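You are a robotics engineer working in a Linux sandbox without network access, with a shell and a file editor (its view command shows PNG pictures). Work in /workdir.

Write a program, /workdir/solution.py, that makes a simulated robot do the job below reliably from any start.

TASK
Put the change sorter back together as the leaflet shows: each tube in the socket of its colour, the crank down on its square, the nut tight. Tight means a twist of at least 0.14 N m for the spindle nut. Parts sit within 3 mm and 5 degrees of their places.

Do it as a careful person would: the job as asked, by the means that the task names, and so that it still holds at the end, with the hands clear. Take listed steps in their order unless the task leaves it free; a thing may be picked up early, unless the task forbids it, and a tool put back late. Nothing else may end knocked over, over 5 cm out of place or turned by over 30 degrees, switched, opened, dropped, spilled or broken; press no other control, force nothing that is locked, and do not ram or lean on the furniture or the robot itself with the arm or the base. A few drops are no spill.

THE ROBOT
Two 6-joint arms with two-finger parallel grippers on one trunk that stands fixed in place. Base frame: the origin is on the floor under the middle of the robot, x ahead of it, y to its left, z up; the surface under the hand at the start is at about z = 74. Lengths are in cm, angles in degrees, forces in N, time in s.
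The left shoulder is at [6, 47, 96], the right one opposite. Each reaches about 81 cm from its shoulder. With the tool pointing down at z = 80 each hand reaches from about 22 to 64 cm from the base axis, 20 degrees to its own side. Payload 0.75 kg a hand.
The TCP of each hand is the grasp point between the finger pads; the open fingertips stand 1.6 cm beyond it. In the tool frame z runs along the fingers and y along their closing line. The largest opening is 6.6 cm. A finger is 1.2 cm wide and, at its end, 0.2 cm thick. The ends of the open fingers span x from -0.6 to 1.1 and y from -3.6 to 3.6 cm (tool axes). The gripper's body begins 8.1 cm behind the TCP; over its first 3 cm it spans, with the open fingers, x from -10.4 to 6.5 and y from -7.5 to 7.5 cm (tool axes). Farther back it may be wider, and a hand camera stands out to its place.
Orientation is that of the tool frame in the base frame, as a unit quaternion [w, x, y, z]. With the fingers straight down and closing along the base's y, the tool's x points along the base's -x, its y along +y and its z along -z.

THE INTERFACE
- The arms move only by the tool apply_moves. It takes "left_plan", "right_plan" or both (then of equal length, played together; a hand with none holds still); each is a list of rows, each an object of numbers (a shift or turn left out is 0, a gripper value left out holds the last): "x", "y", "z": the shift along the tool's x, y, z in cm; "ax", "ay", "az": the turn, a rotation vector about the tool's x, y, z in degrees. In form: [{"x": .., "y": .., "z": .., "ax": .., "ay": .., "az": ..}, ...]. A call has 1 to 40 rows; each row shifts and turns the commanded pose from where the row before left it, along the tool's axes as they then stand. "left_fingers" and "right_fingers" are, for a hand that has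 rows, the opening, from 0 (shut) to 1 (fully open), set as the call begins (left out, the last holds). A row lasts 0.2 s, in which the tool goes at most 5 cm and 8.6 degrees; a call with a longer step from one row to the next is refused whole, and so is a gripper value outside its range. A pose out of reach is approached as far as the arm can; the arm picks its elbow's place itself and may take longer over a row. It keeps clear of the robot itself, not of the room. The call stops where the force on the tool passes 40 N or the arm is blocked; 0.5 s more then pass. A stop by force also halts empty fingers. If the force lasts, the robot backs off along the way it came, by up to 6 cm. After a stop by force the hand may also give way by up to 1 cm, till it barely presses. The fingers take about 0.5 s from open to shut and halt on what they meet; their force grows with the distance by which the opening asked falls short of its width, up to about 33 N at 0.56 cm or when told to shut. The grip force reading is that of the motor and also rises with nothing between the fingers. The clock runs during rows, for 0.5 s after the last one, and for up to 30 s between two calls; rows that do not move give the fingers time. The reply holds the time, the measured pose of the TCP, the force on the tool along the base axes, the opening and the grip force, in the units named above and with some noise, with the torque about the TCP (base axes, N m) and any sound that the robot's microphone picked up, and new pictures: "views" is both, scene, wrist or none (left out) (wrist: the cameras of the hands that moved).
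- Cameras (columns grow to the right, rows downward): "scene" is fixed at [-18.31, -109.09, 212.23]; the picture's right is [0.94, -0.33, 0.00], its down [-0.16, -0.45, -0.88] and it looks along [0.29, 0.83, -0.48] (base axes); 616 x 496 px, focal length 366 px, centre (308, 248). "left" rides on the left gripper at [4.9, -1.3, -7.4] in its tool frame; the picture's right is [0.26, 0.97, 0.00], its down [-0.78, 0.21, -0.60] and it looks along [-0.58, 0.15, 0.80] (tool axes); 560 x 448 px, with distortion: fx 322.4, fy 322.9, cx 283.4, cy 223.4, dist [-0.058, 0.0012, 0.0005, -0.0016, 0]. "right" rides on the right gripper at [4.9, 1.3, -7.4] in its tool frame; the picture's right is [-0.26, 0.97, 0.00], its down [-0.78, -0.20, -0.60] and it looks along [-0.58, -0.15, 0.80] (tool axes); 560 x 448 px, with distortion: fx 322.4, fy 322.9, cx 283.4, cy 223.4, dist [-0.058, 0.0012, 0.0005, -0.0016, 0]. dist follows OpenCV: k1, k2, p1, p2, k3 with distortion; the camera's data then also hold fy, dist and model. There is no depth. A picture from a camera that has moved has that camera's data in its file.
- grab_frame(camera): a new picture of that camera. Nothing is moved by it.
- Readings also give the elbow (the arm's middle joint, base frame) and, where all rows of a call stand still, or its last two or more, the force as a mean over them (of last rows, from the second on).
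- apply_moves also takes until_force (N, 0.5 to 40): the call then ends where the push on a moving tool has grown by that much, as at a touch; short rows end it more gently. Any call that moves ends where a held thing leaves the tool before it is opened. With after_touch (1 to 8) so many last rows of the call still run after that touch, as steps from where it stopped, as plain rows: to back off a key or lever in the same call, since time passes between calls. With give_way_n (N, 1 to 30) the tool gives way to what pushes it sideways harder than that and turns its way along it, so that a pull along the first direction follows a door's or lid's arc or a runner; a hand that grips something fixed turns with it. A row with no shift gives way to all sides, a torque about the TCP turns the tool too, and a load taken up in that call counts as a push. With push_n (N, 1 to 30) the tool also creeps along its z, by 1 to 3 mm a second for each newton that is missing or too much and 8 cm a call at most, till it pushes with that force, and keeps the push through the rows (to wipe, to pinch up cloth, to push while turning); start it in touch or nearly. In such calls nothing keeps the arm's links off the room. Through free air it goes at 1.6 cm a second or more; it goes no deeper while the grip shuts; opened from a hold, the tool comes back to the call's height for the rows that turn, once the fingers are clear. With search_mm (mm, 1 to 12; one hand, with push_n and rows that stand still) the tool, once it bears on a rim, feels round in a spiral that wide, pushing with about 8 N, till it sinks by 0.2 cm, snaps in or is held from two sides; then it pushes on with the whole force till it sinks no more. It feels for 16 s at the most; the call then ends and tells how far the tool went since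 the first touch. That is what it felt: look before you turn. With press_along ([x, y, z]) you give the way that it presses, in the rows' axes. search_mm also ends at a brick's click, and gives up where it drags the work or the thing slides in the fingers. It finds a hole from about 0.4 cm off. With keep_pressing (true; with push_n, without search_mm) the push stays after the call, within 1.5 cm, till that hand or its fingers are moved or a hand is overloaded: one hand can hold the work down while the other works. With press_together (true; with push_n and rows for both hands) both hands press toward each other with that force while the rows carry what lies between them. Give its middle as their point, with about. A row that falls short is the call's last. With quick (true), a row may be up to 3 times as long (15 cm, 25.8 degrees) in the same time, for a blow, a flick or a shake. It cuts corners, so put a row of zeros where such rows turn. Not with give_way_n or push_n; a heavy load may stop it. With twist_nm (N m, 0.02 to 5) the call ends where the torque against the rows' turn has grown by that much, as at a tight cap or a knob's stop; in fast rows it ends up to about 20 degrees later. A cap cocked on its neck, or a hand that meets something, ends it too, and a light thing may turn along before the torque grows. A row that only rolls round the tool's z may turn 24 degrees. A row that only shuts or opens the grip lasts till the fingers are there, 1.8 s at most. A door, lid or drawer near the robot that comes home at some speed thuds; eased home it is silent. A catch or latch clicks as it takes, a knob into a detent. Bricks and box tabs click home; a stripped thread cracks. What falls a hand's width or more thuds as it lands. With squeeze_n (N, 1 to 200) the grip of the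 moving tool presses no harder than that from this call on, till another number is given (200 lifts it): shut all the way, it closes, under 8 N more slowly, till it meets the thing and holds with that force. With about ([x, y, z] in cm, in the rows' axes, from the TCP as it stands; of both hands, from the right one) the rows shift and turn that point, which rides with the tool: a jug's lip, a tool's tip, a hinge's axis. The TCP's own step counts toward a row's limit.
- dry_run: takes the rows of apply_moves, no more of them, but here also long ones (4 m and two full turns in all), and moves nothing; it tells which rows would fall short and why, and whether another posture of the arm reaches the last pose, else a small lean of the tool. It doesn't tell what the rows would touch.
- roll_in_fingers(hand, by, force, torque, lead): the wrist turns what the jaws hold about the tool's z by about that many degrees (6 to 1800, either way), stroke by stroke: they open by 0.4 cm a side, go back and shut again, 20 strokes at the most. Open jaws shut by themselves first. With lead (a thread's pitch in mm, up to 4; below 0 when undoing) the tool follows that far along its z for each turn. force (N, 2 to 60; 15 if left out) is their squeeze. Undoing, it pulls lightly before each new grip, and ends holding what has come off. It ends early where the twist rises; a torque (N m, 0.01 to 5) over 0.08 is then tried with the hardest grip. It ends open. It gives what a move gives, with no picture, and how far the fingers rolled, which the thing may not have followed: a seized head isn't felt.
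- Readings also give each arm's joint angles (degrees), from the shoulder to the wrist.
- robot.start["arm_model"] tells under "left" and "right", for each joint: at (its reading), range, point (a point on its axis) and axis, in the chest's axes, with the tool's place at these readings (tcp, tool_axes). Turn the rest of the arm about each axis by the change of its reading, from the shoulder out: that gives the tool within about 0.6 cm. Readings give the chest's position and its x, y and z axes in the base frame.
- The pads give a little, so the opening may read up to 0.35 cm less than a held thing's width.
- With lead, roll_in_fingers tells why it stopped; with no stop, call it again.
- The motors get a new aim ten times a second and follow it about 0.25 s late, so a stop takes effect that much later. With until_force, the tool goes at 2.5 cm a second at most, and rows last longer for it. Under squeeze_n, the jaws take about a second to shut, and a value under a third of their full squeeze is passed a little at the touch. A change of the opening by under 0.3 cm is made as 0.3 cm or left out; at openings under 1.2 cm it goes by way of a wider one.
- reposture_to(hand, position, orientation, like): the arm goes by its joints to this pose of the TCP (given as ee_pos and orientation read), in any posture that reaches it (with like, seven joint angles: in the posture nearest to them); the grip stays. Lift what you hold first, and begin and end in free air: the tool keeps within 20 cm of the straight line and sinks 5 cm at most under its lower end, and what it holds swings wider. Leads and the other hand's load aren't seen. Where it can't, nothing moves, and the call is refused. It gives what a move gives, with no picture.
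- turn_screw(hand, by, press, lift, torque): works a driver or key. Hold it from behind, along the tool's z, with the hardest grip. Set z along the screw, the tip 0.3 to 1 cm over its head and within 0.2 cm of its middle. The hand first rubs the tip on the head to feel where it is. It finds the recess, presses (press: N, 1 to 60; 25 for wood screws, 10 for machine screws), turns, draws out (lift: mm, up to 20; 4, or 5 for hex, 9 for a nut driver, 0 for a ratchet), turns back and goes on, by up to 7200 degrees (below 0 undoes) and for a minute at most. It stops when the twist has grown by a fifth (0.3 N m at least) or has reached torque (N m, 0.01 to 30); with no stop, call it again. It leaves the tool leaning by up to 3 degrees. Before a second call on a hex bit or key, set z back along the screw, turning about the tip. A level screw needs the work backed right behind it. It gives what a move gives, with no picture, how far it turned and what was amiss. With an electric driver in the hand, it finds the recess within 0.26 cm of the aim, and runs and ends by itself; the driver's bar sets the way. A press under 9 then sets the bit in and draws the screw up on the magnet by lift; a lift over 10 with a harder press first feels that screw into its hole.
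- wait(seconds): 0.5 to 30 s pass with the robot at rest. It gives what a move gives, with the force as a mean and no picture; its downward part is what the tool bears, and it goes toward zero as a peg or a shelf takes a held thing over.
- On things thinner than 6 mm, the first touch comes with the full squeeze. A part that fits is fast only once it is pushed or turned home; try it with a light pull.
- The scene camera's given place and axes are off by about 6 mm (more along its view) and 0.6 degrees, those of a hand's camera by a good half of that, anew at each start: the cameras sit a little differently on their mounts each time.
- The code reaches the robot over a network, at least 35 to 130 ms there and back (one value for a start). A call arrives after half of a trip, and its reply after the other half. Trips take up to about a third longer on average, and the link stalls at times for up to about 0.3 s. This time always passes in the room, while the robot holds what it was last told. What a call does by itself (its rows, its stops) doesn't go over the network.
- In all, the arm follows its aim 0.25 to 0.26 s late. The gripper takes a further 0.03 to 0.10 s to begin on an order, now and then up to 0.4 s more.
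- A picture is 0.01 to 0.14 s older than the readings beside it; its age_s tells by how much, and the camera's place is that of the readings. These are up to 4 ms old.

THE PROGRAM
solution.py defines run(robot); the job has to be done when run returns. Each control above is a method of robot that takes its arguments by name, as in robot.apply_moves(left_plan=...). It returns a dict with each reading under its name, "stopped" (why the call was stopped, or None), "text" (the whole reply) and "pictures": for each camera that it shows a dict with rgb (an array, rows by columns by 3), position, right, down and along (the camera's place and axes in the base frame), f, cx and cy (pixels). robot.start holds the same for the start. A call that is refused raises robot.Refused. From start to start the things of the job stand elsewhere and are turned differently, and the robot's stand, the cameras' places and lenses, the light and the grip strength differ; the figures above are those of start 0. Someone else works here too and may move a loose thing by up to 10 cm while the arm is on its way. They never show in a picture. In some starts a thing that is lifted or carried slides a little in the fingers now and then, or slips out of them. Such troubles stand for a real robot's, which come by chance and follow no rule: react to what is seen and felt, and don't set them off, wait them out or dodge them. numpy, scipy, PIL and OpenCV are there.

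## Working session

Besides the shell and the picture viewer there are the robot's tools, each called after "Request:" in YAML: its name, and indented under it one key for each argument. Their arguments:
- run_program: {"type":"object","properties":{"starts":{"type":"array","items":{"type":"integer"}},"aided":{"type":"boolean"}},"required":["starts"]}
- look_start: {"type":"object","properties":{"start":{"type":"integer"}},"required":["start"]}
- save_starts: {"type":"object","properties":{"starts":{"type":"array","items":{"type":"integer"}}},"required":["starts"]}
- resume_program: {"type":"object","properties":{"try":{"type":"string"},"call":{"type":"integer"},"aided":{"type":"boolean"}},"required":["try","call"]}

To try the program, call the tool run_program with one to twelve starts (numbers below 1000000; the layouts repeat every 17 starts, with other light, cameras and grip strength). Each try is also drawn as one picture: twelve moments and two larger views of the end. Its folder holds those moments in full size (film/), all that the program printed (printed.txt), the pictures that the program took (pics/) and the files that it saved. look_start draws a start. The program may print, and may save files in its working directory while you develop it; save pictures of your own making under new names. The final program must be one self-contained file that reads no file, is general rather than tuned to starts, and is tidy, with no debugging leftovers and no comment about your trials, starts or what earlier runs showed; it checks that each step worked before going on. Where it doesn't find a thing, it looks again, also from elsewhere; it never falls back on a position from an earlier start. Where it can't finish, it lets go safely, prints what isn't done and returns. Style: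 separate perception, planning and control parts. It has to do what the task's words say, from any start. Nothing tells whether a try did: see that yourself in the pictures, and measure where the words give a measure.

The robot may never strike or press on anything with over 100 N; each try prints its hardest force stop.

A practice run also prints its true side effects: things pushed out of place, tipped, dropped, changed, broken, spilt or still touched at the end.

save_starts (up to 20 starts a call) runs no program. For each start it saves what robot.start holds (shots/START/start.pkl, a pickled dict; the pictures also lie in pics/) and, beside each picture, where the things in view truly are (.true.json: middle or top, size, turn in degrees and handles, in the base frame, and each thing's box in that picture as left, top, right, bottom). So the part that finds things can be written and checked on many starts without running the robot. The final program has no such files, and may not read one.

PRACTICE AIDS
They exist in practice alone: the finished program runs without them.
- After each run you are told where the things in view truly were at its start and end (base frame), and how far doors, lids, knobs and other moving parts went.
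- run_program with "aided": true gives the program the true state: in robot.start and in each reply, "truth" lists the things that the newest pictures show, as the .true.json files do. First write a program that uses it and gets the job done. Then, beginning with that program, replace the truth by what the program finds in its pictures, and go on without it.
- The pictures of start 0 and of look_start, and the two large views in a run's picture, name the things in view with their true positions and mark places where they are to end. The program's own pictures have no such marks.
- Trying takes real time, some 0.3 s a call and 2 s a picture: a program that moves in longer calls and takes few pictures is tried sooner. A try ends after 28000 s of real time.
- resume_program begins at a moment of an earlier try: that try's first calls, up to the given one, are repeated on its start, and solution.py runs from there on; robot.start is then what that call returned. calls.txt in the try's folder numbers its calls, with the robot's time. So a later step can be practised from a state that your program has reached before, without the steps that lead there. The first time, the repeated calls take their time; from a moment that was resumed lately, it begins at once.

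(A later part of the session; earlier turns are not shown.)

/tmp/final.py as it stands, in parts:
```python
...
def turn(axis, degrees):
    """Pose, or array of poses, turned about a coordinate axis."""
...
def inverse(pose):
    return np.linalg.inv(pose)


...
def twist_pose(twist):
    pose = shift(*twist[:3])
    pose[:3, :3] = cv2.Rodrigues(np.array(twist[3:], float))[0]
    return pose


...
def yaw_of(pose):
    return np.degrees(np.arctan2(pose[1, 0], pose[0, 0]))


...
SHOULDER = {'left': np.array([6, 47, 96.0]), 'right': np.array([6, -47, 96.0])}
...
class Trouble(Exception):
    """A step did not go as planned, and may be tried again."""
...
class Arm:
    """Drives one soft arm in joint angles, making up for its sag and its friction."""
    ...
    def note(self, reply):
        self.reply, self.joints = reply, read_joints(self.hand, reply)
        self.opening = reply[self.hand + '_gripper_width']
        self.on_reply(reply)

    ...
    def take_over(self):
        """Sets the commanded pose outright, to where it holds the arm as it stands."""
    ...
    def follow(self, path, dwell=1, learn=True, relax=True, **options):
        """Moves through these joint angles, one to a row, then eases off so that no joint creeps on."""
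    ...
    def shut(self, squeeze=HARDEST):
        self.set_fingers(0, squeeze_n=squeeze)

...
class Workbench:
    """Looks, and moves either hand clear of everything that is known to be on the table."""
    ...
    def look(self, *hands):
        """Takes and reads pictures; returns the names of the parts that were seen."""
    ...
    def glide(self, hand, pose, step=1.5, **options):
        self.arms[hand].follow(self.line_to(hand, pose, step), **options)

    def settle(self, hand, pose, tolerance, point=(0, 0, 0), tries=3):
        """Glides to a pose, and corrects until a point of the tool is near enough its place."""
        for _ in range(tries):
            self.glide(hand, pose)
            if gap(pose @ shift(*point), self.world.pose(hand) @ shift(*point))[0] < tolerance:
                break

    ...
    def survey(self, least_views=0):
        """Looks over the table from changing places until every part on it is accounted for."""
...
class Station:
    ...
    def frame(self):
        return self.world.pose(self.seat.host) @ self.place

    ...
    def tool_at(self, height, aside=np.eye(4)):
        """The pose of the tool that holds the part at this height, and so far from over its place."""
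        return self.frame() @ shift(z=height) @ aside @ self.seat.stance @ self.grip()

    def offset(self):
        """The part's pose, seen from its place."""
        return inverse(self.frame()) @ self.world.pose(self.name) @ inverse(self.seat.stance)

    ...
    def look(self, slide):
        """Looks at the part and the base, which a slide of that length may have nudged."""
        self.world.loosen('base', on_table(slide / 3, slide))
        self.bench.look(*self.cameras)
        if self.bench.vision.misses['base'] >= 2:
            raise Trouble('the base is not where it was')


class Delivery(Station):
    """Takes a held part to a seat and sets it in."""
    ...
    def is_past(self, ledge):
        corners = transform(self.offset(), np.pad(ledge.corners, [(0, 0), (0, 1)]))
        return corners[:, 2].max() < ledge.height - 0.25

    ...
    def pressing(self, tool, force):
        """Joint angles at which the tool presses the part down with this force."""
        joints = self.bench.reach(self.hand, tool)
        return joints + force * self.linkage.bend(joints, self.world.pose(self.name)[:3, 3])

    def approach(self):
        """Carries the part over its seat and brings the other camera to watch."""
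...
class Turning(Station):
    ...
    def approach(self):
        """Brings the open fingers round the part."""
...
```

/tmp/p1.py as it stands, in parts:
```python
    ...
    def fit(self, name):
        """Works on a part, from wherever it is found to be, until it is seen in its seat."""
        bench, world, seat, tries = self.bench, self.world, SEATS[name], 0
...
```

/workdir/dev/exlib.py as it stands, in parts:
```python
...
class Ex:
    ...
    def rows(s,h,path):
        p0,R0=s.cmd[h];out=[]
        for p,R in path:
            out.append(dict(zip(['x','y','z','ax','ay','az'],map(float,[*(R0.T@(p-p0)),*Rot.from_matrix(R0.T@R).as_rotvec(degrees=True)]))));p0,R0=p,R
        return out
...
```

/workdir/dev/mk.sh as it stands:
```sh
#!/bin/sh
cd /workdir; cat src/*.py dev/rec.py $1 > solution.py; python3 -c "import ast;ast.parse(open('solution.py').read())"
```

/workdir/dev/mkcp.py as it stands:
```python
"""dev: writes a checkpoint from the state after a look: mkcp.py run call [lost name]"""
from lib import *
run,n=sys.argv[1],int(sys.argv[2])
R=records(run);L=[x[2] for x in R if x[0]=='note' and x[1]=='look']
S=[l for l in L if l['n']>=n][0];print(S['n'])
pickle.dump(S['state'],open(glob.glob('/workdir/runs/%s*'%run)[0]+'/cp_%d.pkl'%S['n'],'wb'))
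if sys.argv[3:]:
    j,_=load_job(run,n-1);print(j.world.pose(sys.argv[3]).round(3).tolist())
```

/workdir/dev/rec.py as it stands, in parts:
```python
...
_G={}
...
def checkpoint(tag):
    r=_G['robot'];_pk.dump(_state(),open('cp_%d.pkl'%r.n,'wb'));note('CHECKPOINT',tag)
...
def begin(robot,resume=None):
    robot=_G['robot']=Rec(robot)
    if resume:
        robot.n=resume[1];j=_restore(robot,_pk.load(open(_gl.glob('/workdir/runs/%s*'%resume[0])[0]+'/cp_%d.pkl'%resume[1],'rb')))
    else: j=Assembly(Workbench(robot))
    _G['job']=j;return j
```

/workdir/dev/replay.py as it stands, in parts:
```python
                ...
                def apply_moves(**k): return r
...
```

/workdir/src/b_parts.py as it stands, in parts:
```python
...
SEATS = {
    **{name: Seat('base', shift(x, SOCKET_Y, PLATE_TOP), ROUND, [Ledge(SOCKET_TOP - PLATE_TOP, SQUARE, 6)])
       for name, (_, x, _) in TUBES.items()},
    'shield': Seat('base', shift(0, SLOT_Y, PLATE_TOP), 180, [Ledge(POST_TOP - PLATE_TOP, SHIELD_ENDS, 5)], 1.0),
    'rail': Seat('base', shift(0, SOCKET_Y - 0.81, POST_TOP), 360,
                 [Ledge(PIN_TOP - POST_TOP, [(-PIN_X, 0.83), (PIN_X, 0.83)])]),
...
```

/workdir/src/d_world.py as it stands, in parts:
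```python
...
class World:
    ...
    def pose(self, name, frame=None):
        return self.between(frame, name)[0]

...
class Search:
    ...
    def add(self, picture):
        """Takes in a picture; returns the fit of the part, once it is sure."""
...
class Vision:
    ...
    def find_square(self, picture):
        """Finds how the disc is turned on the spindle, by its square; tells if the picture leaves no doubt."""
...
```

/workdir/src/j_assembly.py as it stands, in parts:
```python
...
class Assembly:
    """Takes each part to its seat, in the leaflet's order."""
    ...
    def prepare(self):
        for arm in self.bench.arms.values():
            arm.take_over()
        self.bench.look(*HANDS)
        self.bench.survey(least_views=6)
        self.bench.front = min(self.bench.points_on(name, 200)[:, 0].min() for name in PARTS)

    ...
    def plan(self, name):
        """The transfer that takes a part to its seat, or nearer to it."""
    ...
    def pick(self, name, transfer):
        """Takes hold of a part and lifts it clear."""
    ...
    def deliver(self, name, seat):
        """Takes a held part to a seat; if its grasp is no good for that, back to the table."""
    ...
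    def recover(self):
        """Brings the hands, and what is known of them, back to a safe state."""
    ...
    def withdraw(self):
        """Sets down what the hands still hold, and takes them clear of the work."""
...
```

```bash
cd /workdir; sed -n 140,522p src/d_world.py
```

```text
    def observe(self, frame, name, pose, information, gradient=0):
        """Takes in what is known of a pose in the frame of another."""
        total, identity = np.zeros(len(self.spread)), np.eye(len(self.spread))
        for _ in range(3):
            estimate, motion = self.between(frame, name)
            pull = motion.T @ (gradient - information @ pose_twist(inverse(pose) @ estimate))
            damping = np.linalg.inv(identity + self.spread @ motion.T @ information @ motion)
            step = damping @ (self.spread @ pull - total)
            total += step
            for hand in HANDS:
                self.linkages[hand].errors += step[self.slots[hand]].reshape(3, 6)
            for body in self.poses:
                self.poses[body] = self.poses[body] @ twist_pose(step[self.slots[body]])
        spread = damping @ self.spread
        self.spread = (spread + spread.T) / 2

    def take_in(self, hand, name, sighting):
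        """Takes in a sighting by a hand's camera, trusting it no more than the models deserve."""
        share = np.linalg.inv(np.eye(6) + sighting.information @ self.MODEL_ERROR)
        self.observe(hand + ' camera', name, sighting.pose, share @ sighting.information, share @ sighting.gradient)

    def balls(self, hand):
        """Centres and radii of balls that cover an arm, without its fingers."""
        return self.linkages[hand].balls(self.joints[hand], BODY_BALLS)


def is_good(seen):
    return seen is not None and seen.edges > 0.42 and seen.colours > np.interp(seen.edges, [0.45, 0.6], [0.5, 0.25])


def is_bad(seen):
    if seen.shown < 0.55:
        return seen.shown > 0.3 and seen.edges < 0.25
    return seen.edges < 0.4 or (seen.edges < 0.55 and seen.colours < 0.25)


def worth_of(seen):
    return seen.edges * seen.colours * seen.shown ** 0.3


def in_line_with(shape, pose, bodies):
    """Those of the bodies, in a camera's frame, that may hide some of a body at this pose."""
    middle, chosen = transform(pose, shape.centre[None])[0], []
    for body, place in bodies:
        centre = transform(place, body.centre[None])[0]
        nearest = middle * np.clip(centre @ middle / (middle @ middle), 0, 1)
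        if np.linalg.norm(centre - nearest) < shape.radius + body.radius:
            chosen.append((body, place))
    return chosen


class Search:
    """Seeks a lost part in any pose, on the table or on other things, in pictures from different places."""

    # camera: its pose over the table; rays: to the patches of the part's key colour; areas: theirs, at 1 cm;
    # channels: how blue the bare table looks, the saturation and the brightness, each by a telling difference.
    View = namedtuple('View', 'picture camera rays areas channels')
    # host: what holds the part, if it has fallen into a seat, else the table.
    Fit = namedtuple('Fit', 'worth pose host sure')
    CAMERA_ERROR, GUESS_ERROR = covariance(0.12, 0.3), covariance(0.3, 4)

    def __init__(self, world, name, random):
        self.world, self.part, self.random = world, PARTS[name], random
        self.seats = [SEATS[name], STAND_SEAT] if name == 'shield' else [SEATS[name]]
        self.origin = self.focus = transform(world.pose(name, 'table'), self.part.shape.centre[None])[0]
        self.views, self.bodies, self.leads = [], [], []
        rolls = range(0, 360 if self.part.symmetry == 360 else 181, 30)
        pitches = (0, -22, 22) if self.part.symmetry > 90 else (0,)
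        self.turns = np.array([turn('z', yaw) @ turn('y', pitch) @ turn('x', roll)
                               for yaw, pitch, roll in product(range(0, 360, 20), pitches, rolls)])

    def likely_places(self, count):
        """Points over the table, round and under the focus, at which to look for the part."""
        return np.c_[self.random.normal(self.focus[:2], 4.5, (count, 2)),
                     self.random.uniform(1, self.focus[2] + 2, count)]

    def others(self, view, pose):
        """The known parts that may hide the lost one at this pose, in the camera's frame."""
        table = inverse(view.camera)
        return in_line_with(self.part.shape, table @ pose, [(shape, table @ place) for shape, place in self.bodies])

    def room(self, points):
        """Least distance from the points to the table and to the known parts."""
        return min(points[:, 2].min(),
                   *(shape.distance(transform(inverse(pose), points)).min() for shape, pose in self.bodies))

    def view_of(self, picture):
        camera = self.world.pose(picture.hand + ' camera', 'table')
        bare = np.isinf(picture.cover).astype(np.uint8)
        for shape, pose in self.bodies:
            points = transform(inverse(camera) @ pose, shape.samples)
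            if unit(points)[:, 2].max() > 0.55:
                cv2.fillConvexPoly(bare, cv2.convexHull(picture.lens.project(points).astype(np.int32)), 0)
        bare = cv2.erode(bare, np.ones((7, 7), np.uint8))
        middles, areas = (np.concatenate([column[:6] for column in columns]) for columns in
                          zip(picture.blobs(self.part.key[0]), picture.blobs(self.part.key[0], bare)))
        red, green, blue = cv2.split(cv2.GaussianBlur(picture.image, (0, 0), 1.5))
        channels = cv2.merge([np.where(bare, (blue - red) / (red + green + blue + 1e-3), np.nan) / 0.012,
                              picture.hsv[..., 1] / 0.06, np.log(picture.hsv[..., 2] + 0.02) / 0.5])
        return self.View(picture, camera, unit(picture.lens.rays(middles)) @ camera[:3, :3].T,
                         areas / picture.lens.focal.prod(), channels)

    def seeds(self):
        """Points, with their covariances, at which the newest rays cross earlier ones; the likeliest first."""
        new, slack, crossings = self.views[0], self.part.key[2] + 0.2, []
        for old in self.views[1:]:
            eyes = np.array([new.camera[:3, 3], old.camera[:3, 3]])
            for i, j in product(range(len(new.rays)), range(len(old.rays))):
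                rays = np.array([new.rays[i], old.rays[j]])
                across = np.eye(3) - rays[:, None] * rays[:, :, None]
                doubt = np.linalg.pinv(across.sum(0))
                point = doubt @ np.einsum('kij,kj->i', across, eyes)
                miss = np.linalg.norm(across[0] @ (point - eyes[0]))
                shares = np.array([new.areas[i], old.areas[j]]) * ((point - eyes) ** 2).sum(1) / self.part.patch
                if (rays[0] @ rays[1] < 0.98 and miss < 1.5 * slack and -2 < point[2] < 24 and shares.max() > 0.1
                        and (point[:2] > WORK_AREA[0] - 5).all() and (point[:2] < WORK_AREA[1] + 5).all()):
                    cost = (miss / slack + np.abs(np.log(shares)).mean() + abs(self.room(point[None]) - 1.5) / 3
                            + np.linalg.norm((point - self.origin)[:2]) / 12)
                    crossings.append((cost, point, doubt * slack ** 2))
        seeds = []
        for _, point, doubt in sorted(crossings, key=lambda crossing: crossing[0]):
            if all(np.linalg.norm(point - other) > 2 * slack for other, _ in seeds):
                seeds.append((point, doubt))
        return seeds[:3]

    def marks_worth(self, view, pose):
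        """How well a picture shows the marks of the part at this pose; below 0 if they are lacking."""
        lens, pose, worth = view.picture.lens, inverse(view.camera) @ pose, 0
        for channel, higher, lower, normals in self.part.marks:
            points = transform(pose, np.array([higher, lower]))
            shown = (((unit(inverse(pose)[:3, 3] - higher) * normals).sum(1) > 0.4)
                     & lens.sees(points, view.picture.cover).all(0))
            first, second = sample(view.channels, lens.project(points))[..., channel]
            worth += 0.3 * np.nansum(np.clip(first - second - 0.25, -1, 1)[shown]) / max(shown.sum(), 4)
        return worth

    def guesses(self, point, doubt):
        """The poses about a seed, with their covariances, that best match the newest picture."""
        shape, key, view = self.part.shape, shift(*self.part.key[1]), self.views[0]
        poses = shift(*point) @ self.turns @ inverse(key)
        lowest = transform(poses, shape.samples)[..., 2].min(1)
        guesses = []
        for pose in poses[lowest > -0.2 * shape.radius - 1.5 * doubt[2, 2] ** 0.5]:
            spread = covariance(0, 9)
            spread[:3, :3] = pose[:3, :3].T @ doubt @ pose[:3, :3]
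            spread = adjoint(key) @ spread @ adjoint(key).T
            near, score = seek_outline(shape, inverse(view.camera) @ pose, spread, view.picture,
                                       self.others(view, pose), self.random)
            guesses.append((score + self.marks_worth(view, view.camera @ near), view.camera @ near, spread))
        return [guess[1:] for guess in sorted(guesses, key=lambda guess: -guess[0])[:16]]

    def refine(self, pose, spread, homes):
        """Fits a guess to all the pictures, twice over."""
        shape = self.part.shape
        for widening in (1, 0.3):
            doubt, sightings = widening * spread, []
            for view in self.views[::-1]:
                expected, doubt = inverse(view.camera) @ pose, doubt + self.CAMERA_ERROR
                others = self.others(view, pose)
                near, score = seek_outline(shape, expected, doubt, view.picture, others, self.random)
                seen = fit_outline(shape, near, expected, doubt, view.picture, others) if np.isfinite(score) else None
                sightings += [seen] if seen else []
                if is_good(seen):
                    pose, doubt = view.camera @ seen.pose, np.linalg.inv(np.linalg.inv(doubt) + seen.information)
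        marks = sum(self.marks_worth(view, pose) for view in self.views)
        worths = np.array([worth_of(seen) for seen in sightings if is_good(seen)])
        host = next((host for host, home in homes.items()
                     if gap(home, pose)[0] < 0.5 and lean_of(pose) < 8), 'table')
        marked = marks > 0.08 or not self.part.marks or host != 'table'
        sure = (worths > 0.36).sum() >= 2 if marked else marks >= 0 and (worths > 0.55).sum() >= 3
        self.log.append((marks, sightings))
        return self.Fit(marks + sum(map(worth_of, sightings)) + 0.03 * pose[2, 2], pose, host,
                        sure and not any(map(is_bad, sightings)))

    def add(self, picture):
        """Takes in a picture; returns the fit of the part, once it is sure."""
        world = self.world
        self.bodies = [(PARTS[name].shape, world.pose(name, 'table')) for name in world.parts()]
        self.views = [self.view_of(picture), *self.views[:2]]
        homes = {seat.host: world.pose(seat.host, 'table') @ seat.pose for seat in self.seats if world.knows(seat.host)}
        guesses = [(pose, self.GUESS_ERROR) for pose in (*homes.values(), *self.leads)]
        guesses += [guess for seed in self.seeds() for guess in self.guesses(*seed)]
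        self.log = []
        fits = [self.refine(*guess, homes) for guess in guesses]
        self.log = list(zip(fits, self.log))
        fits = [fit for fit in sorted(fits, key=lambda fit: -fit.worth)
                if fit.worth > 0.7 and abs(self.room(transform(fit.pose, self.part.shape.edges[:, :3]))) < 0.5]
        self.leads = [fit.pose for fit in fits[:3]]
        self.focus = transform(fits[0].pose, self.part.shape.centre[None])[0] if fits else self.origin
        return fits[0] if fits and fits[0].sure else None


class Vision:
    """Finds the parts in the hand cameras' pictures and keeps the world up to date."""

    def __init__(self, world, start):
        self.world = world
        self.lenses = {hand: Lens(start['pictures'][hand]) for hand in HANDS}
        self.greys = {hand: [] for hand in HANDS}
        self.misses = dict.fromkeys(PARTS, 0)
        self.last_poses = {'base': shift(45, 0, TABLE_LEVEL)}
        self.searches = {}
        self.fitted = {}        # the parts that are done, with the poses on the base in which they were left
        self.random = np.random.default_rng(0)
        world.put('shield', 'stand', STAND_SEAT.pose, covariance((0.3, 0.05, 0.03), (2, 0.3, 0.5)))
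        self.log = []

    def develop(self, hand, data):
        """The picture that a hand's camera has just taken, by the table's colour in its first ones."""
        lens, rgb, greys, cover = self.lenses[hand], data['rgb'], self.greys[hand], self.cover(hand)
        if len(greys) < 5:
            spots = transform(self.world.pose('table', hand + ' camera'), TABLE_SPOTS[TABLE_SPOTS[:, 0] < 68])
            spots = spots[lens.sees(spots, cover) & (np.linalg.norm(spots, axis=1) > 25)]
            if len(spots) > 35:
                greys.append(np.median(sample(cv2.blur(rgb, (5, 5)), lens.project(spots)[None])[0], 0))
        return Picture(hand, lens, rgb, np.median(greys or rgb[np.isinf(cover)], 0), cover)

    def cover(self, hand):
        """Depth of the robot at each pixel of a hand's camera."""
        world, camera = self.world, hand + ' camera'
        centres, radii = world.balls(OTHER_HAND[hand])
        return self.lenses[hand].cover([(world.pose(each, camera), world.openings[each]) for each in HANDS], 3,
                                       zip(transform(inverse(world.pose(camera)), centres), radii))

    def calibrate(self, picture):
        """Finds how the camera sits on its hand from the empty fingers."""
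        world, hand = self.world, picture.hand
        fingers, expected = Fingers(world.openings[hand]), world.pose(hand, hand + ' camera')
        spread = world.doubt(hand, hand + ' camera') + World.MODEL_ERROR
        picture.cover = np.full_like(picture.cover, np.inf)
        pose, _ = seek_outline(fingers, expected, spread, picture, (), self.random)
        sighting = fit_outline(fingers, pose, expected, spread, picture, (), (12, 6, 3))
        if sighting and sighting.edges > 0.5:
            world.take_in(hand, hand, sighting)
        picture.cover = self.cover(hand)

    def others(self, picture, name, pose):
        """The parts that may hide some of a part at this pose, in the camera's frame."""
        world = self.world
        places = {other: world.pose(other, picture.hand + ' camera') for other in world.parts() if other != name}
        places.update({other: pose @ world.poses[other] for other in world.poses if world.holders[other] == name})
        return in_line_with(PARTS[name].shape, pose, [(PARTS[other].shape, place) for other, place in places.items()])

    def sight(self, picture, name, slack=0):
        """Fits a known part to the picture, near where it is thought to be."""
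        camera, shape = picture.hand + ' camera', PARTS[name].shape
        expected = self.world.pose(name, camera)
        spread = self.world.doubt(name, camera) + 4 * World.MODEL_ERROR + slack
        others = self.others(picture, name, expected)
        pose, score = seek_outline(shape, expected, spread, picture, others, self.random)
        return fit_outline(shape, pose, expected, spread, picture, others) if np.isfinite(score) else None

    def track(self, picture, name):
        """Follows a part; tells if it is where it should be, or None if the picture cannot tell."""
        world = self.world
        if np.linalg.norm(world.pose(name, picture.hand + ' camera')[:3, 3]) > 62:
            return None
        seen = self.sight(picture, name)
        if seen is None or seen.shown < 0.12:
            return None
        if name not in self.fitted and (seen.edges < 0.58 or not is_good(seen)):
            holder = world.holders[name]
            slack = (world.play(name, 0.3, 0.03) if holder in HANDS else
                     on_table(0.8, 6, world.poses[name]) if holder == 'table' else covariance(0.35, 5))
            loose = self.sight(picture, name, slack)
            if is_good(loose) and loose.shown > 0.3 and loose.edges > seen.edges + 0.09:
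                world.loosen(name, slack)
                seen = loose
        self.log.append((picture.hand, name, seen))
        if is_good(seen):
            world.take_in(picture.hand, name, seen)
            return True
        return False if is_bad(seen) else None

    def find_square(self, picture):
        """Finds how the disc is turned on the spindle, by its square; tells if the picture leaves no doubt."""
        world, camera = self.world, picture.hand + ' camera'
        pose, spread = world.pose('disc', camera), world.doubt('disc', camera) + covariance(0.06, (0.3, 0.3, 2))
        others = self.others(picture, 'disc', pose)
        sightings = [fit_outline(HUB_SQUARE, guess, guess, spread, picture, others)
                     for guess in pose @ turn('z', np.arange(-45, 45, 6))]
        turns = [(seen.edges, yaw_of(inverse(pose) @ seen.pose)) for seen in sightings if seen and seen.shown > 0.6]
        edges, angle = max(turns, default=(0, 0))
        note('square', picture.hand, edges, angle, max([e for e, a in turns if abs(wrap(a - angle, 90)) > 7], default=0))
        if edges < 0.5 or any(other > edges - 0.12 for other, yaw in turns if abs(wrap(yaw - angle, 90)) > 7):
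            return False
        world.poses['disc'] = world.poses['disc'] @ turn('z', angle)
        return True

    def seeds(self, picture, name, level):
        """Places at this level over the table, not yet taken, at which the picture shows a part's key colour."""
        world, colour = self.world, PARTS[name].key[0]
        camera = world.pose(picture.hand + ' camera', 'table')
        middles, areas = picture.blobs(colour)
        rays = picture.lens.rays(middles) @ camera[:3, :3].T
        depths = (level - camera[2, 3]) / np.minimum(rays[:, 2], -1e-3)
        places = camera[:3, 3] + depths[:, None] * rays
        shares = areas * (depths / picture.lens.focal[0]) ** 2 / PARTS[name].patch
        usable = ((depths < 70) & (shares > 0.15) & (shares < 3.5)
                  & ((places[:, :2] > WORK_AREA[0]) & (places[:, :2] < WORK_AREA[1])).all(1))
        for other in world.parts():
            if other != name:
                local, shape = transform(world.pose('table', other), places), PARTS[other].shape
                usable &= ((local < shape.low - 0.3) | (local > shape.high + 0.3))[:, :2].any(1)
        return places[usable][:4]

    def guesses(self, picture, name):
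        """Poses on the table near which a part may stand; one that was lost may not have moved."""
        part, key = PARTS[name], np.array(PARTS[name].key[1])
        for place, yaw in product(self.seeds(picture, name, key[2]), range(0, part.symmetry, 20)):
            yield shift(*place) @ turn('z', yaw) @ shift(*-key)
        if name in self.last_poses:
            yield upright(self.last_poses[name])

    def discover(self, picture, name):
        """The best sighting of a part anywhere on the table."""
        part, camera = PARTS[name], picture.hand + ' camera'
        table, table_doubt = self.world.pose('table', camera), self.world.doubt('table', camera)
        key, slack, guesses = shift(*part.key[1]), part.key[2], []
        for guess in self.guesses(picture, name):
            carry, ray = adjoint(inverse(guess)), unit(inverse(table @ guess @ key)[:3, 3])
            free = carry @ table_doubt @ carry.T + on_table(30, 9, guess)
            across = (np.eye(3) - np.outer(ray, ray)) @ adjoint(inverse(key))[:3] / slack
            spread = np.linalg.inv(np.linalg.inv(free) + across.T @ across)
            others = self.others(picture, name, table @ guess)
            guesses.append((*seek_outline(part.shape, table @ guess, spread, picture, others, self.random),
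                            spread, others))
        sightings = []
        for pose, _, spread, others in sorted(guesses, key=lambda guess: -guess[1])[:3]:
            pose, _ = seek_outline(part.shape, pose, spread / 3, picture, others, self.random)
            sightings.append(fit_outline(part.shape, pose, pose, spread, picture, others))
        return max(filter(None, sightings), key=worth_of, default=None)

    def find(self, picture, name):
        """Seeks a part anywhere on the table; tells if it was found."""
        world, seen = self.world, self.discover(picture, name)
        shown, colours = (0.4, 0.5) if name == 'base' else (0.8, 0.7)
        if not is_good(seen) or seen.shown < shown or seen.colours < colours:
            return False
        world.put(name, 'table', upright(world.pose(picture.hand + ' camera', 'table') @ seen.pose), on_table(20, 30))
        world.take_in(picture.hand, name, seen)
        return True

    def retrieve(self, picture, name):
        """Goes on with the search for a lost part; tells if it was found."""
        fit = self.searches[name].add(picture)
        if fit:
            if fit.host == 'table' and is_standing(fit.pose):
                self.world.put(name, 'table', upright(fit.pose), on_table(0.3, 3))
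            else:
                self.world.put(name, fit.host, self.world.pose('table', fit.host) @ fit.pose, covariance(0.2, 2.5))
            del self.searches[name]
            note('found', name, fit.host, fit.pose[:3, 3], 'z', fit.pose[:3, 2], 'yaw', yaw_of(fit.pose), fit.worth)
        return bool(fit)

    def lose(self, name):
        """Forgets where a part is; one that can be picked up may have come to lie in any pose."""
        note('lose', name)
        world = self.world
        poses = {each: world.pose(each) for each in world.parts()}
        if name in SEATS:
            self.searches[name] = Search(world, name, self.random)
        world.forget(name)
        self.last_poses.update({each: pose for each, pose in poses.items() if not world.knows(each)})
        self.misses[name] = 0

    def update(self, pictures):
        """Follows the known parts and seeks the missing ones; returns the names of those seen."""
        world, verdicts = self.world, {}
        for picture in pictures:
            for name in PARTS:
                if world.knows(name):
                    verdicts.setdefault(name, []).append(self.track(picture, name))
                elif name not in (*world.poses, *self.searches) and (name == 'base' or world.knows('base')):
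                    verdicts.setdefault(name, []).append(self.find(picture, name) or None)
            for name in list(self.searches) if world.knows('base') else ():
                verdicts.setdefault(name, []).append(self.retrieve(picture, name) or None)
        if 'rail' in self.fitted and any(verdicts.get('rail', ())):
            for name in ('base', *TUBES):       # the rail shows where these are, which it largely hides
                verdicts[name].append(True)
        for name, verdict in verdicts.items():
            self.misses[name] = 0 if any(verdict) else self.misses[name] + verdict.count(False)
        return {name for name, verdict in verdicts.items() if any(verdict)}
```

```bash
cd /workdir/dev; python3 mkcp.py 045_start363 35; python3 mkcp.py 045_start356 64; grep -n "CHECKPOINT" ../runs/045_start362/log.txt | sed -n 12,16p; sed -n 30,38p ../runs/045_start363/calls.txt | cut -c1-150
cat > e25.py <<'E'
# dev: full job; made-up drops for start numbers 100..299; resumes
import re as _re
_S=int(_re.search(r'start(\d+)',_os.getcwd()).group(1))
_rng=np.random.default_rng(_S);_drops={};_skip=set()
if 100<=_S<300:
    for _n in SEATS:
        if _rng.random()<(0.35 if 'tube' in _n else 0.65):
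            _u=_rng.random();_drops[_n]=5 if _u<.3 else 7+int(_rng.integers(4,12)) if _u<.9 else 7+int(_rng.integers(12,25))
_send0=Arm._send
def _send(self,rows,**o):
    held=_G['job'].bench.held(self.hand) if 'job' in _G else []
    if held and held[0] in _drops and len(rows)>3:
        name=held[0];d=_drops[name]
        if d>=len(rows): _drops[name]-=len(rows)
        else:
            del _drops[name]
            _send0(self,rows[:max(d,1)],**o)
            self.note(self.robot.apply_moves(**{self.hand+'_plan':[{}],self.hand+'_fingers':min((self.opening+1.0)/6.6,1)}))
            self.take_over();self.shut();note('DROP',name,_G['job'].world.pose(name)[:3,3],self.opening)
            raise Trouble('made-up drop')
    _send0(self,rows,**o)
Arm._send=_send
_missing0=Workbench.missing
Workbench.missing=lambda s:[n for n in _missing0(s) if n not in _skip]
_fit0=Assembly.fit
def _fit(self,name):
    try: _fit0(self,name)
    except Defeat as e:
        note('DEFEAT',name,e)
        if not (100<=_S<300) or name in('bowl','disc','crank','nut'): raise
        _skip.add(name);self.bench.vision.searches.pop(name,None);self.bench.vision.last_poses.pop(name,None)
Assembly.fit=_fit
RESUME={363:('045_start363',35,['quarter tube']),356:('045_start356',64,['dime tube']),362:('045_start362',232,['crank'])}
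def run(robot):
    try:
        if robot.start['clock']>5:
            r,n,todo=RESUME[_S];_drops.clear()
            j=begin(robot,(r,n));j.bench.vision.searches={}
            for a in j.bench.arms.values(): a.take_over()
            j.recover()
            try:
                for n in todo: j.fit(n);checkpoint('done '+n)
            except (Trouble,Defeat) as e: note('TROUBLE',e)
            j.withdraw()
        else:
            j=begin(robot);note('drops',_drops);note('UNDONE',j.run())
    except Exception: note(_tb.format_exc())
E
cd ..; sh dev/mk.sh dev/e25.py; sed -n 95,112p runs/045_start362/log.txt | cut -c1-140
```

```text
35
64
54:149  350 CHECKPOINT hover rail
59:157  362 CHECKPOINT done rail
63:171  404 CHECKPOINT hover bowl
69:190  448 CHECKPOINT hover bowl
78:205  472 CHECKPOINT done bowl
30 85.2 s apply_moves
31 86.6 s apply_moves
32 87.4 s apply_moves
33 93.2 s apply_moves
34 101.3 s apply_moves
35 102.1 s apply_moves
36 108.0 s apply_moves
37 116.1 s apply_moves
38 117.0 s apply_moves
249  570 landed crank 0 [-0.14 0.14 0.95 | -0.0 2.7 -0.0] 0.15 False
253  576 aimed crank [-0.22 0.01 1.19 | -3.6 -3.5 -0.1]
255  580 landed crank 1 [-0.02 0.13 0.86 | 0.0 0.2 -0.4] 0.06 False
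259  586 aimed crank [-0.29 0.12 1.25 | -3.6 -3.4 0.8]
261  589 landed crank 2 [-0.23 0.17 0.86 | 0.2 0.3 0.3] 0.06 False
265  595 aimed crank [-0.16 0.26 1.39 | -3.6 -3.3 -0.8]
267  598 landed crank 3 [-0.30 0.12 0.81 | -0.1 1.2 -0.9] 0.01 False
271  604 aimed crank [0.01 0.04 1.30 | -3.5 -3.3 -1.4]
273  607 landed crank 4 [0.12 -0.11 0.81 | -0.1 0.6 -1.1] 0.01 False
276  612 aimed crank [-0.22 0.05 1.29 | -3.3 -3.5 0.9]
278  615 landed crank 5 [-0.20 -0.08 0.82 | -0.2 1.1 1.0] 0.02 False
281  620 aimed crank [-0.09 -0.02 1.21 | -3.6 -3.5 -1.8]
283  623 landed crank 6 [-0.13 -0.03 0.85 | 0.0 0.4 -1.7] 0.05 False
287  629 aimed crank [-0.04 0.08 1.19 | -3.6 -3.8 -1.3]
289  632 landed crank 7 [-0.13 0.07 0.91 | -0.1 3.5 -1.1] 0.11 False
291  635 trouble in seat the crank does not go in
292  636 trouble the crank does not go in
294  638 station crank disc right 2.21 0.00
```

Request:
resume_program:
  try: "045_start363"
  call: 35

```text
start 363: the program ran to its end; ended at 218 s after 53 calls; force stops 0; side effects: none; picture: runs/046_start363/film.png
truly, at the start (base frame, cm): change sorter base middle [56.8, 0.0, 83.5], turned -90.0 degrees; dime tube middle [43.4, -10.4, 77.7], turned -178.0 degrees; penny tube middle [49.9, 38.5, 77.7], turned 105.0 degrees; nickel tube middle [79.7, 30.6, 77.7], turned 90.0 degrees; quarter tube middle [44.3, 8.5, 77.7], turned 69.0 degrees; front shield middle [62.0, 24.8, 78.2], turned -102.0 degrees; coin rail middle [46.1, 24.2, 74.8], turned -47.0 degrees; hopper bowl middle [56.9, -21.1, 75.9], turned -86.0 degrees; pocket disc middle [48.0, -39.8, 76.7], turned -18.0 degrees; hand crank middle [42.3, -29.5, 75.6], turned 169.0 degrees; spindle nut middle [39.1, -5.3, 74.7], turned 161.0 degrees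; shield stand middle [62.2, 24.8, 75.1], turned -102.0 degrees
truly, at the end (base frame, cm): change sorter base middle [55.7, 3.9, 83.5], turned -69.0 degrees; dime tube middle [43.4, -10.4, 77.7], turned -178.0 degrees; penny tube middle [49.9, 38.5, 77.7], turned 105.0 degrees; nickel tube middle [79.7, 30.6, 77.7], turned 90.0 degrees; quarter tube middle [52.9, -3.2, 79.7], turned 90.0 degrees; front shield middle [62.0, 24.8, 78.2], turned -102.0 degrees; coin rail middle [46.1, 24.2, 74.8], turned -47.0 degrees; hopper bowl middle [56.9, -21.1, 75.9], turned -86.0 degrees; pocket disc middle [48.0, -39.8, 76.7], turned -18.0 degrees; hand crank middle [42.3, -29.5, 75.6], turned 169.0 degrees; spindle nut middle [39.1, -5.3, 74.7], turned 161.0 degrees
```

Request:
resume_program:
  try: "045_start356"
  call: 64

```text
start 356: the program ran to its end; ended at 418 s after 98 calls; force stops 0; side effects: none; picture: runs/047_start356/film.png
truly, at the start (base frame, cm): change sorter base middle [52.0, 4.5, 83.5], turned 173.0 degrees; dime tube middle [60.0, 20.9, 77.7], turned 7.0 degrees; penny tube middle [53.0, 22.3, 77.7], turned -159.0 degrees; nickel tube middle [35.2, 17.8, 77.7], turned -147.0 degrees; quarter tube middle [31.1, 11.4, 77.7], turned 56.0 degrees; front shield middle [50.7, 35.1, 78.2], turned -108.0 degrees; coin rail middle [39.7, 37.8, 74.8], turned -83.0 degrees; hopper bowl middle [54.7, -14.1, 75.9], turned -102.0 degrees; pocket disc middle [60.9, -35.8, 76.7], turned 93.0 degrees; hand crank middle [36.3, -21.0, 75.6], turned -51.0 degrees; spindle nut middle [48.2, -29.5, 74.7], turned 129.0 degrees
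truly, at the end (base frame, cm): change sorter base middle [41.8, 7.1, 83.5], turned -138.0 degrees; dime tube middle [42.4, 14.9, 79.7], turned 147.0 degrees; penny tube middle [53.0, 22.3, 77.7], turned -159.0 degrees; nickel tube middle [35.2, 17.8, 77.7], turned -147.0 degrees; quarter tube middle [34.1, 7.4, 79.7], turned -166.0 degrees; front shield middle [50.7, 35.1, 78.2], turned -108.0 degrees; coin rail middle [39.7, 37.8, 74.8], turned -83.0 degrees; hopper bowl middle [54.7, -14.1, 75.9], turned -102.0 degrees; pocket disc middle [60.9, -35.8, 76.7], turned 93.0 degrees; hand crank middle [36.3, -21.0, 75.6], turned -51.0 degrees; spindle nut middle [48.2, -29.5, 74.7], turned 129.0 degrees; shield stand middle [50.8, 35.1, 75.1], turned -108.0 degrees
While fitting the dime tube: there was no grasp for it.
```

Request:
resume_program:
  try: "045_start362"
  call: 232

```text
start 362: the program ran to its end; ended at 621 s after 49 calls; force stops 0; side effects: none; picture: runs/048_start362/film.png
truly, at the start (base frame, cm): change sorter base middle [46.8, -5.0, 83.5], turned -90.0 degrees; dime tube middle [42.0, 7.7, 77.7], turned -76.0 degrees; penny tube middle [33.1, -6.9, 77.7], turned 59.0 degrees; nickel tube middle [29.7, 0.4, 77.7], turned 13.0 degrees; quarter tube middle [44.9, 42.2, 77.7], turned -72.0 degrees; front shield middle [46.3, 19.0, 78.2], turned -110.0 degrees; coin rail middle [35.5, 16.7, 74.8], turned -83.0 degrees; hopper bowl middle [56.9, -27.2, 75.9], turned 56.0 degrees; pocket disc middle [59.3, -46.1, 76.7], turned 177.0 degrees; hand crank middle [31.3, -21.5, 75.6], turned 55.0 degrees; spindle nut middle [42.0, -31.4, 74.7], turned -11.0 degrees; shield stand middle [46.4, 19.0, 75.1], turned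 -110.0 degrees
truly, at the end (base frame, cm): change sorter base middle [46.8, -5.0, 83.5], turned -90.0 degrees; dime tube middle [41.6, 0.5, 79.7], turned -75.0 degrees; penny tube middle [41.5, -3.1, 79.7], turned 47.0 degrees; nickel tube middle [41.6, -6.7, 79.7], turned 86.0 degrees; front shield middle [38.9, -5.0, 79.8], turned -90.0 degrees; coin rail middle [40.6, -5.0, 84.6], turned -90.0 degrees; hopper bowl middle [48.1, -5.0, 87.7], turned -90.0 degrees; pocket disc middle [48.5, -5.1, 89.0], turned -121.0 degrees; hand crank middle [48.0, -5.8, 92.5], turned -121.0 degrees; spindle nut middle [42.0, -31.4, 74.7], turned -11.0 degrees
```

```bash
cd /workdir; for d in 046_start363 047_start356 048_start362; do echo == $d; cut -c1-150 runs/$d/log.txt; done
```

```text
== 046_start363
 39  106 facing [64.04 -0.83] -98.28 -1.39
 39  106 station quarter tube table right 0.43 0.00
 43  113 CHECKPOINT hover quarter tube
 44  115 home quarter tube [-0.05 0.02 0.02 | -0.1 0.2 -0.0]
 47  120 released quarter tube True [-0.07 0.03 -0.00 | -0.0 -0.0 0.0] True
 47  120 pick base left 9.72 lean 30 tip 0 None
 54  136 grip base 1.38 1.38 [-0.07 0.00 0.10 | 0.0 0.1 0.0]
 55  140 dragged [-1.53 0.68 1.11 | -0.7 -0.6 -0.9] [8.3, -3.8, 0.2]
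 60  150 base [-0.70 2.71 0.04 | -0.0 0.0 1.2]
 60  150 facing [56.14  3.82] -68.77 0.59
 60  150 pick quarter tube right 6.08 lean 35 tip 0 base
 68  163 grip quarter tube 2.79 2.91 [-0.01 -0.00 -0.04 | 0.0 0.1 -0.0]
 70  165 station quarter tube base right 5.06 0.00
 76  191 CHECKPOINT hover quarter tube
 78  194 aimed quarter tube [0.12 -0.19 1.57 | -4.9 -3.6 0.1]
 80  198 landed quarter tube 0 [-0.04 0.08 0.50 | 0.2 -0.7 -0.0] -0.53 True
 81  200 home quarter tube [-0.06 -0.06 0.01 | -0.0 -0.2 -0.2]
 84  204 released quarter tube True [-0.01 -0.00 0.01 | 0.2 -0.3 -0.0] True
 84  204 CHECKPOINT done quarter tube
== 047_start356
 68  164 facing [51.87  4.59] 172.78 1.66
 70  173 facing [51.86  4.58] 172.75 -inf
 70  173 pick base left 14.66 lean 0 tip 0 None
 78  196 grip base 0.55 0.61 [-0.04 0.00 0.03 | -0.0 -0.1 0.0]
 79  201 dragged [-1.28 -1.53 0.30 | 0.7 -0.4 -1.5] [9.2, -2.9, -0.9]
 84  210 lose base
 84  210 base False
 87  218 lose dime tube
 98  266 found dime tube table [46.68 14.99  3.05] z [ 0.69 -0.72  0.01] yaw 43.52 3.73
 98  266 facing [41.57  7.22] -138.16 1.79
 98  266 trouble there was no grasp for it
100  272 facing [41.57  7.22] -138.16 4.23
100  272 pick dime tube left 13.43 lean 105 tip 0 table
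107  292 grip dime tube 2.12 2.27 [0.01 0.00 0.06 | 0.0 0.1 -0.0]
109  295 station dime tube table left 0.49 0.00
114  312 CHECKPOINT hover dime tube
115  313 home dime tube [0.03 -0.06 -0.05 | -0.3 -0.0 0.2]
118  318 released dime tube True [0.04 -0.02 -0.05 | -0.5 -0.0 0.2] False
118  318 facing [41.57  7.21] -138.13 4.23
118  318 pick dime tube left 3.53 lean 60 tip 0 table
126  335 grip dime tube 2.12 2.27 [-0.06 -0.00 -0.03 | 0.0 -0.2 -0.0]
128  338 station dime tube table left 0.98 0.00
132  349 CHECKPOINT hover dime tube
133  351 home dime tube [-0.07 0.02 -0.01 | 0.2 0.0 0.1]
136  355 released dime tube True [-0.04 -0.09 0.00 | -0.0 -0.0 -0.0] True
136  355 facing [41.58  7.19] -138.05 4.23
136  355 pick dime tube left 0.77 lean 0 tip 0 base
143  371 grip dime tube 2.16 2.27 [0.00 0.00 0.02 | -0.0 -0.0 0.0]
145  374 station dime tube base left 0.61 0.00
150  392 CHECKPOINT hover dime tube
152  395 aimed dime tube [0.13 0.26 1.57 | 6.1 -0.9 -0.1]
154  398 landed dime tube 0 [-0.04 -0.09 0.56 | -0.2 -0.1 0.3] -0.47 True
155  400 home dime tube [-0.06 -0.07 0.02 | 0.0 0.0 0.1]
158  405 released dime tube True [-0.02 -0.04 0.04 | 0.2 -0.1 -0.0] True
158  405 CHECKPOINT done dime tube
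== 048_start362
237  535 square right 0.71 14.05 0.39
237  535 pick crank right 5.17 lean 20 tip 0 disc
245  552 grip crank 3.12 3.20 [-0.07 0.00 0.17 | -0.0 -0.2 0.0]
247  555 station crank disc right 2.37 0.00
252  570 CHECKPOINT hover crank
254  573 aimed crank [-0.08 0.16 1.05 | -3.6 -3.6 -0.0]
256  576 landed crank 0 [-0.06 0.13 0.90 | 0.1 3.2 0.2] 0.10 False
260  581 aimed crank [-0.06 0.16 1.26 | -3.5 -3.5 0.4]
262  584 landed crank 1 [0.01 0.14 0.83 | -0.1 0.4 -0.0] 0.03 False
266  590 aimed crank [-0.13 0.27 1.20 | -3.4 -3.7 0.4]
268  593 landed crank 2 [-0.11 0.21 0.79 | -0.2 1.4 0.4] -0.01 False
271  598 aimed crank [-0.06 0.00 1.19 | -3.5 -3.5 1.7]
273  601 landed crank 3 [0.08 -0.05 0.25 | 0.1 0.0 2.2] -0.55 True
274  603 home crank [0.08 -0.03 -0.02 | 0.1 -0.1 0.3]
277  607 released crank True [0.10 -0.02 0.04 | -0.0 -0.5 0.3] True
277  607 CHECKPOINT done crank
```

```bash
cd /workdir/dev; cat > e26.py <<'E'
# dev: crank landing trials
def _rows(lead,end,press,n=2):
    mid=[(x,-0.1,1,press) for x in np.linspace(0,end,n+1)[1:]]
    return [(lead,0.2,1,0),(lead,0,1,0),(0.3*lead,-0.05,1,0.4),*mid,(end,-0.15,1,press),(end/2,-0.2,0.5,press),(0,-0.3,0,0.8)]
SETS={'A':([(a*0.17,b,c,d) for a,b,c,d in Delivery.LANDING],-5,0,1),
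      'B':(_rows(.17,-.55,.9,3),-5,0,1),
      'C':(_rows(.08,-.4,.5,2),-5,0,1),
      'D':(_rows(.15,-.55,.5,3),-8,0,1),
      'E':(_rows(.1,-.5,.7,3),-5,8,1),
      'F':(_rows(.15,-.55,.7,3),-5,0,-1)}
def _trial(self,key,k):
    rows,tilt0,swing,side=SETS[key];ledge=self.seat.ledges[0];bench,turns=self.bench,self.seat.turns
    ways=turn('z',np.arange(turns/2,360,turns))[:,:3,0]
    outward=side*ways[(ways@inverse(self.frame())[:3]@np.r_[SHOULDER[self.hand],1]).argmin()]
    def tool(lead,rise,tilt):
        turning=tilt*tilt0*np.cross(outward,[0,0,1])+[0,0,lead*swing*(-1)**k]
        return self.tool_at(ledge.height+rise,twist_pose(np.r_[lead*outward,np.radians(turning)]))
    bench.settle(self.hand,tool(rows[0][0],0.5,1),0.15,self.world.pose(self.name,self.hand)[:3,3],2)
    a=self.offset()[:3,3]
    self.arm.follow([self.pressing(tool(*row[:3]),row[3]) for row in rows],learn=False)
    self.look(0.08);b=self.offset()[:3,3];across=np.cross([0,0,1],outward)
    note('TRIAL',key,self.is_past(ledge),a@outward,a@across,a[2]-ledge.height,'->',b@outward,b@across,b[2]-ledge.height,yaw_of(self.offset()))
    bench.glide(self.hand,self.tool_at(ledge.height+0.8),0.4,learn=False)
    self.look(0.05)
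def run(robot):
    try:
        j=begin(robot);j.prepare()
        for n in ('bowl','disc'): j.fit(n)
        for _ in range(4):
            try:
                j.bench.survey();j.find_square();tr=j.plan('crank');j.pick('crank',tr)
                if tr.seat.host=='table': j.deliver('crank',tr.seat);continue
                d=Delivery(j.bench,'crank',tr.seat);d.approach();checkpoint('hover')
                for k in range(6):
                    for key in SETS: _trial(d,key,k)
                break
            except Trouble as e: note('trouble',e);j.recover()
    except Exception: note(_tb.format_exc())
E
cd ..; sh dev/mk.sh dev/e26.py
```

```text
(no output)
```

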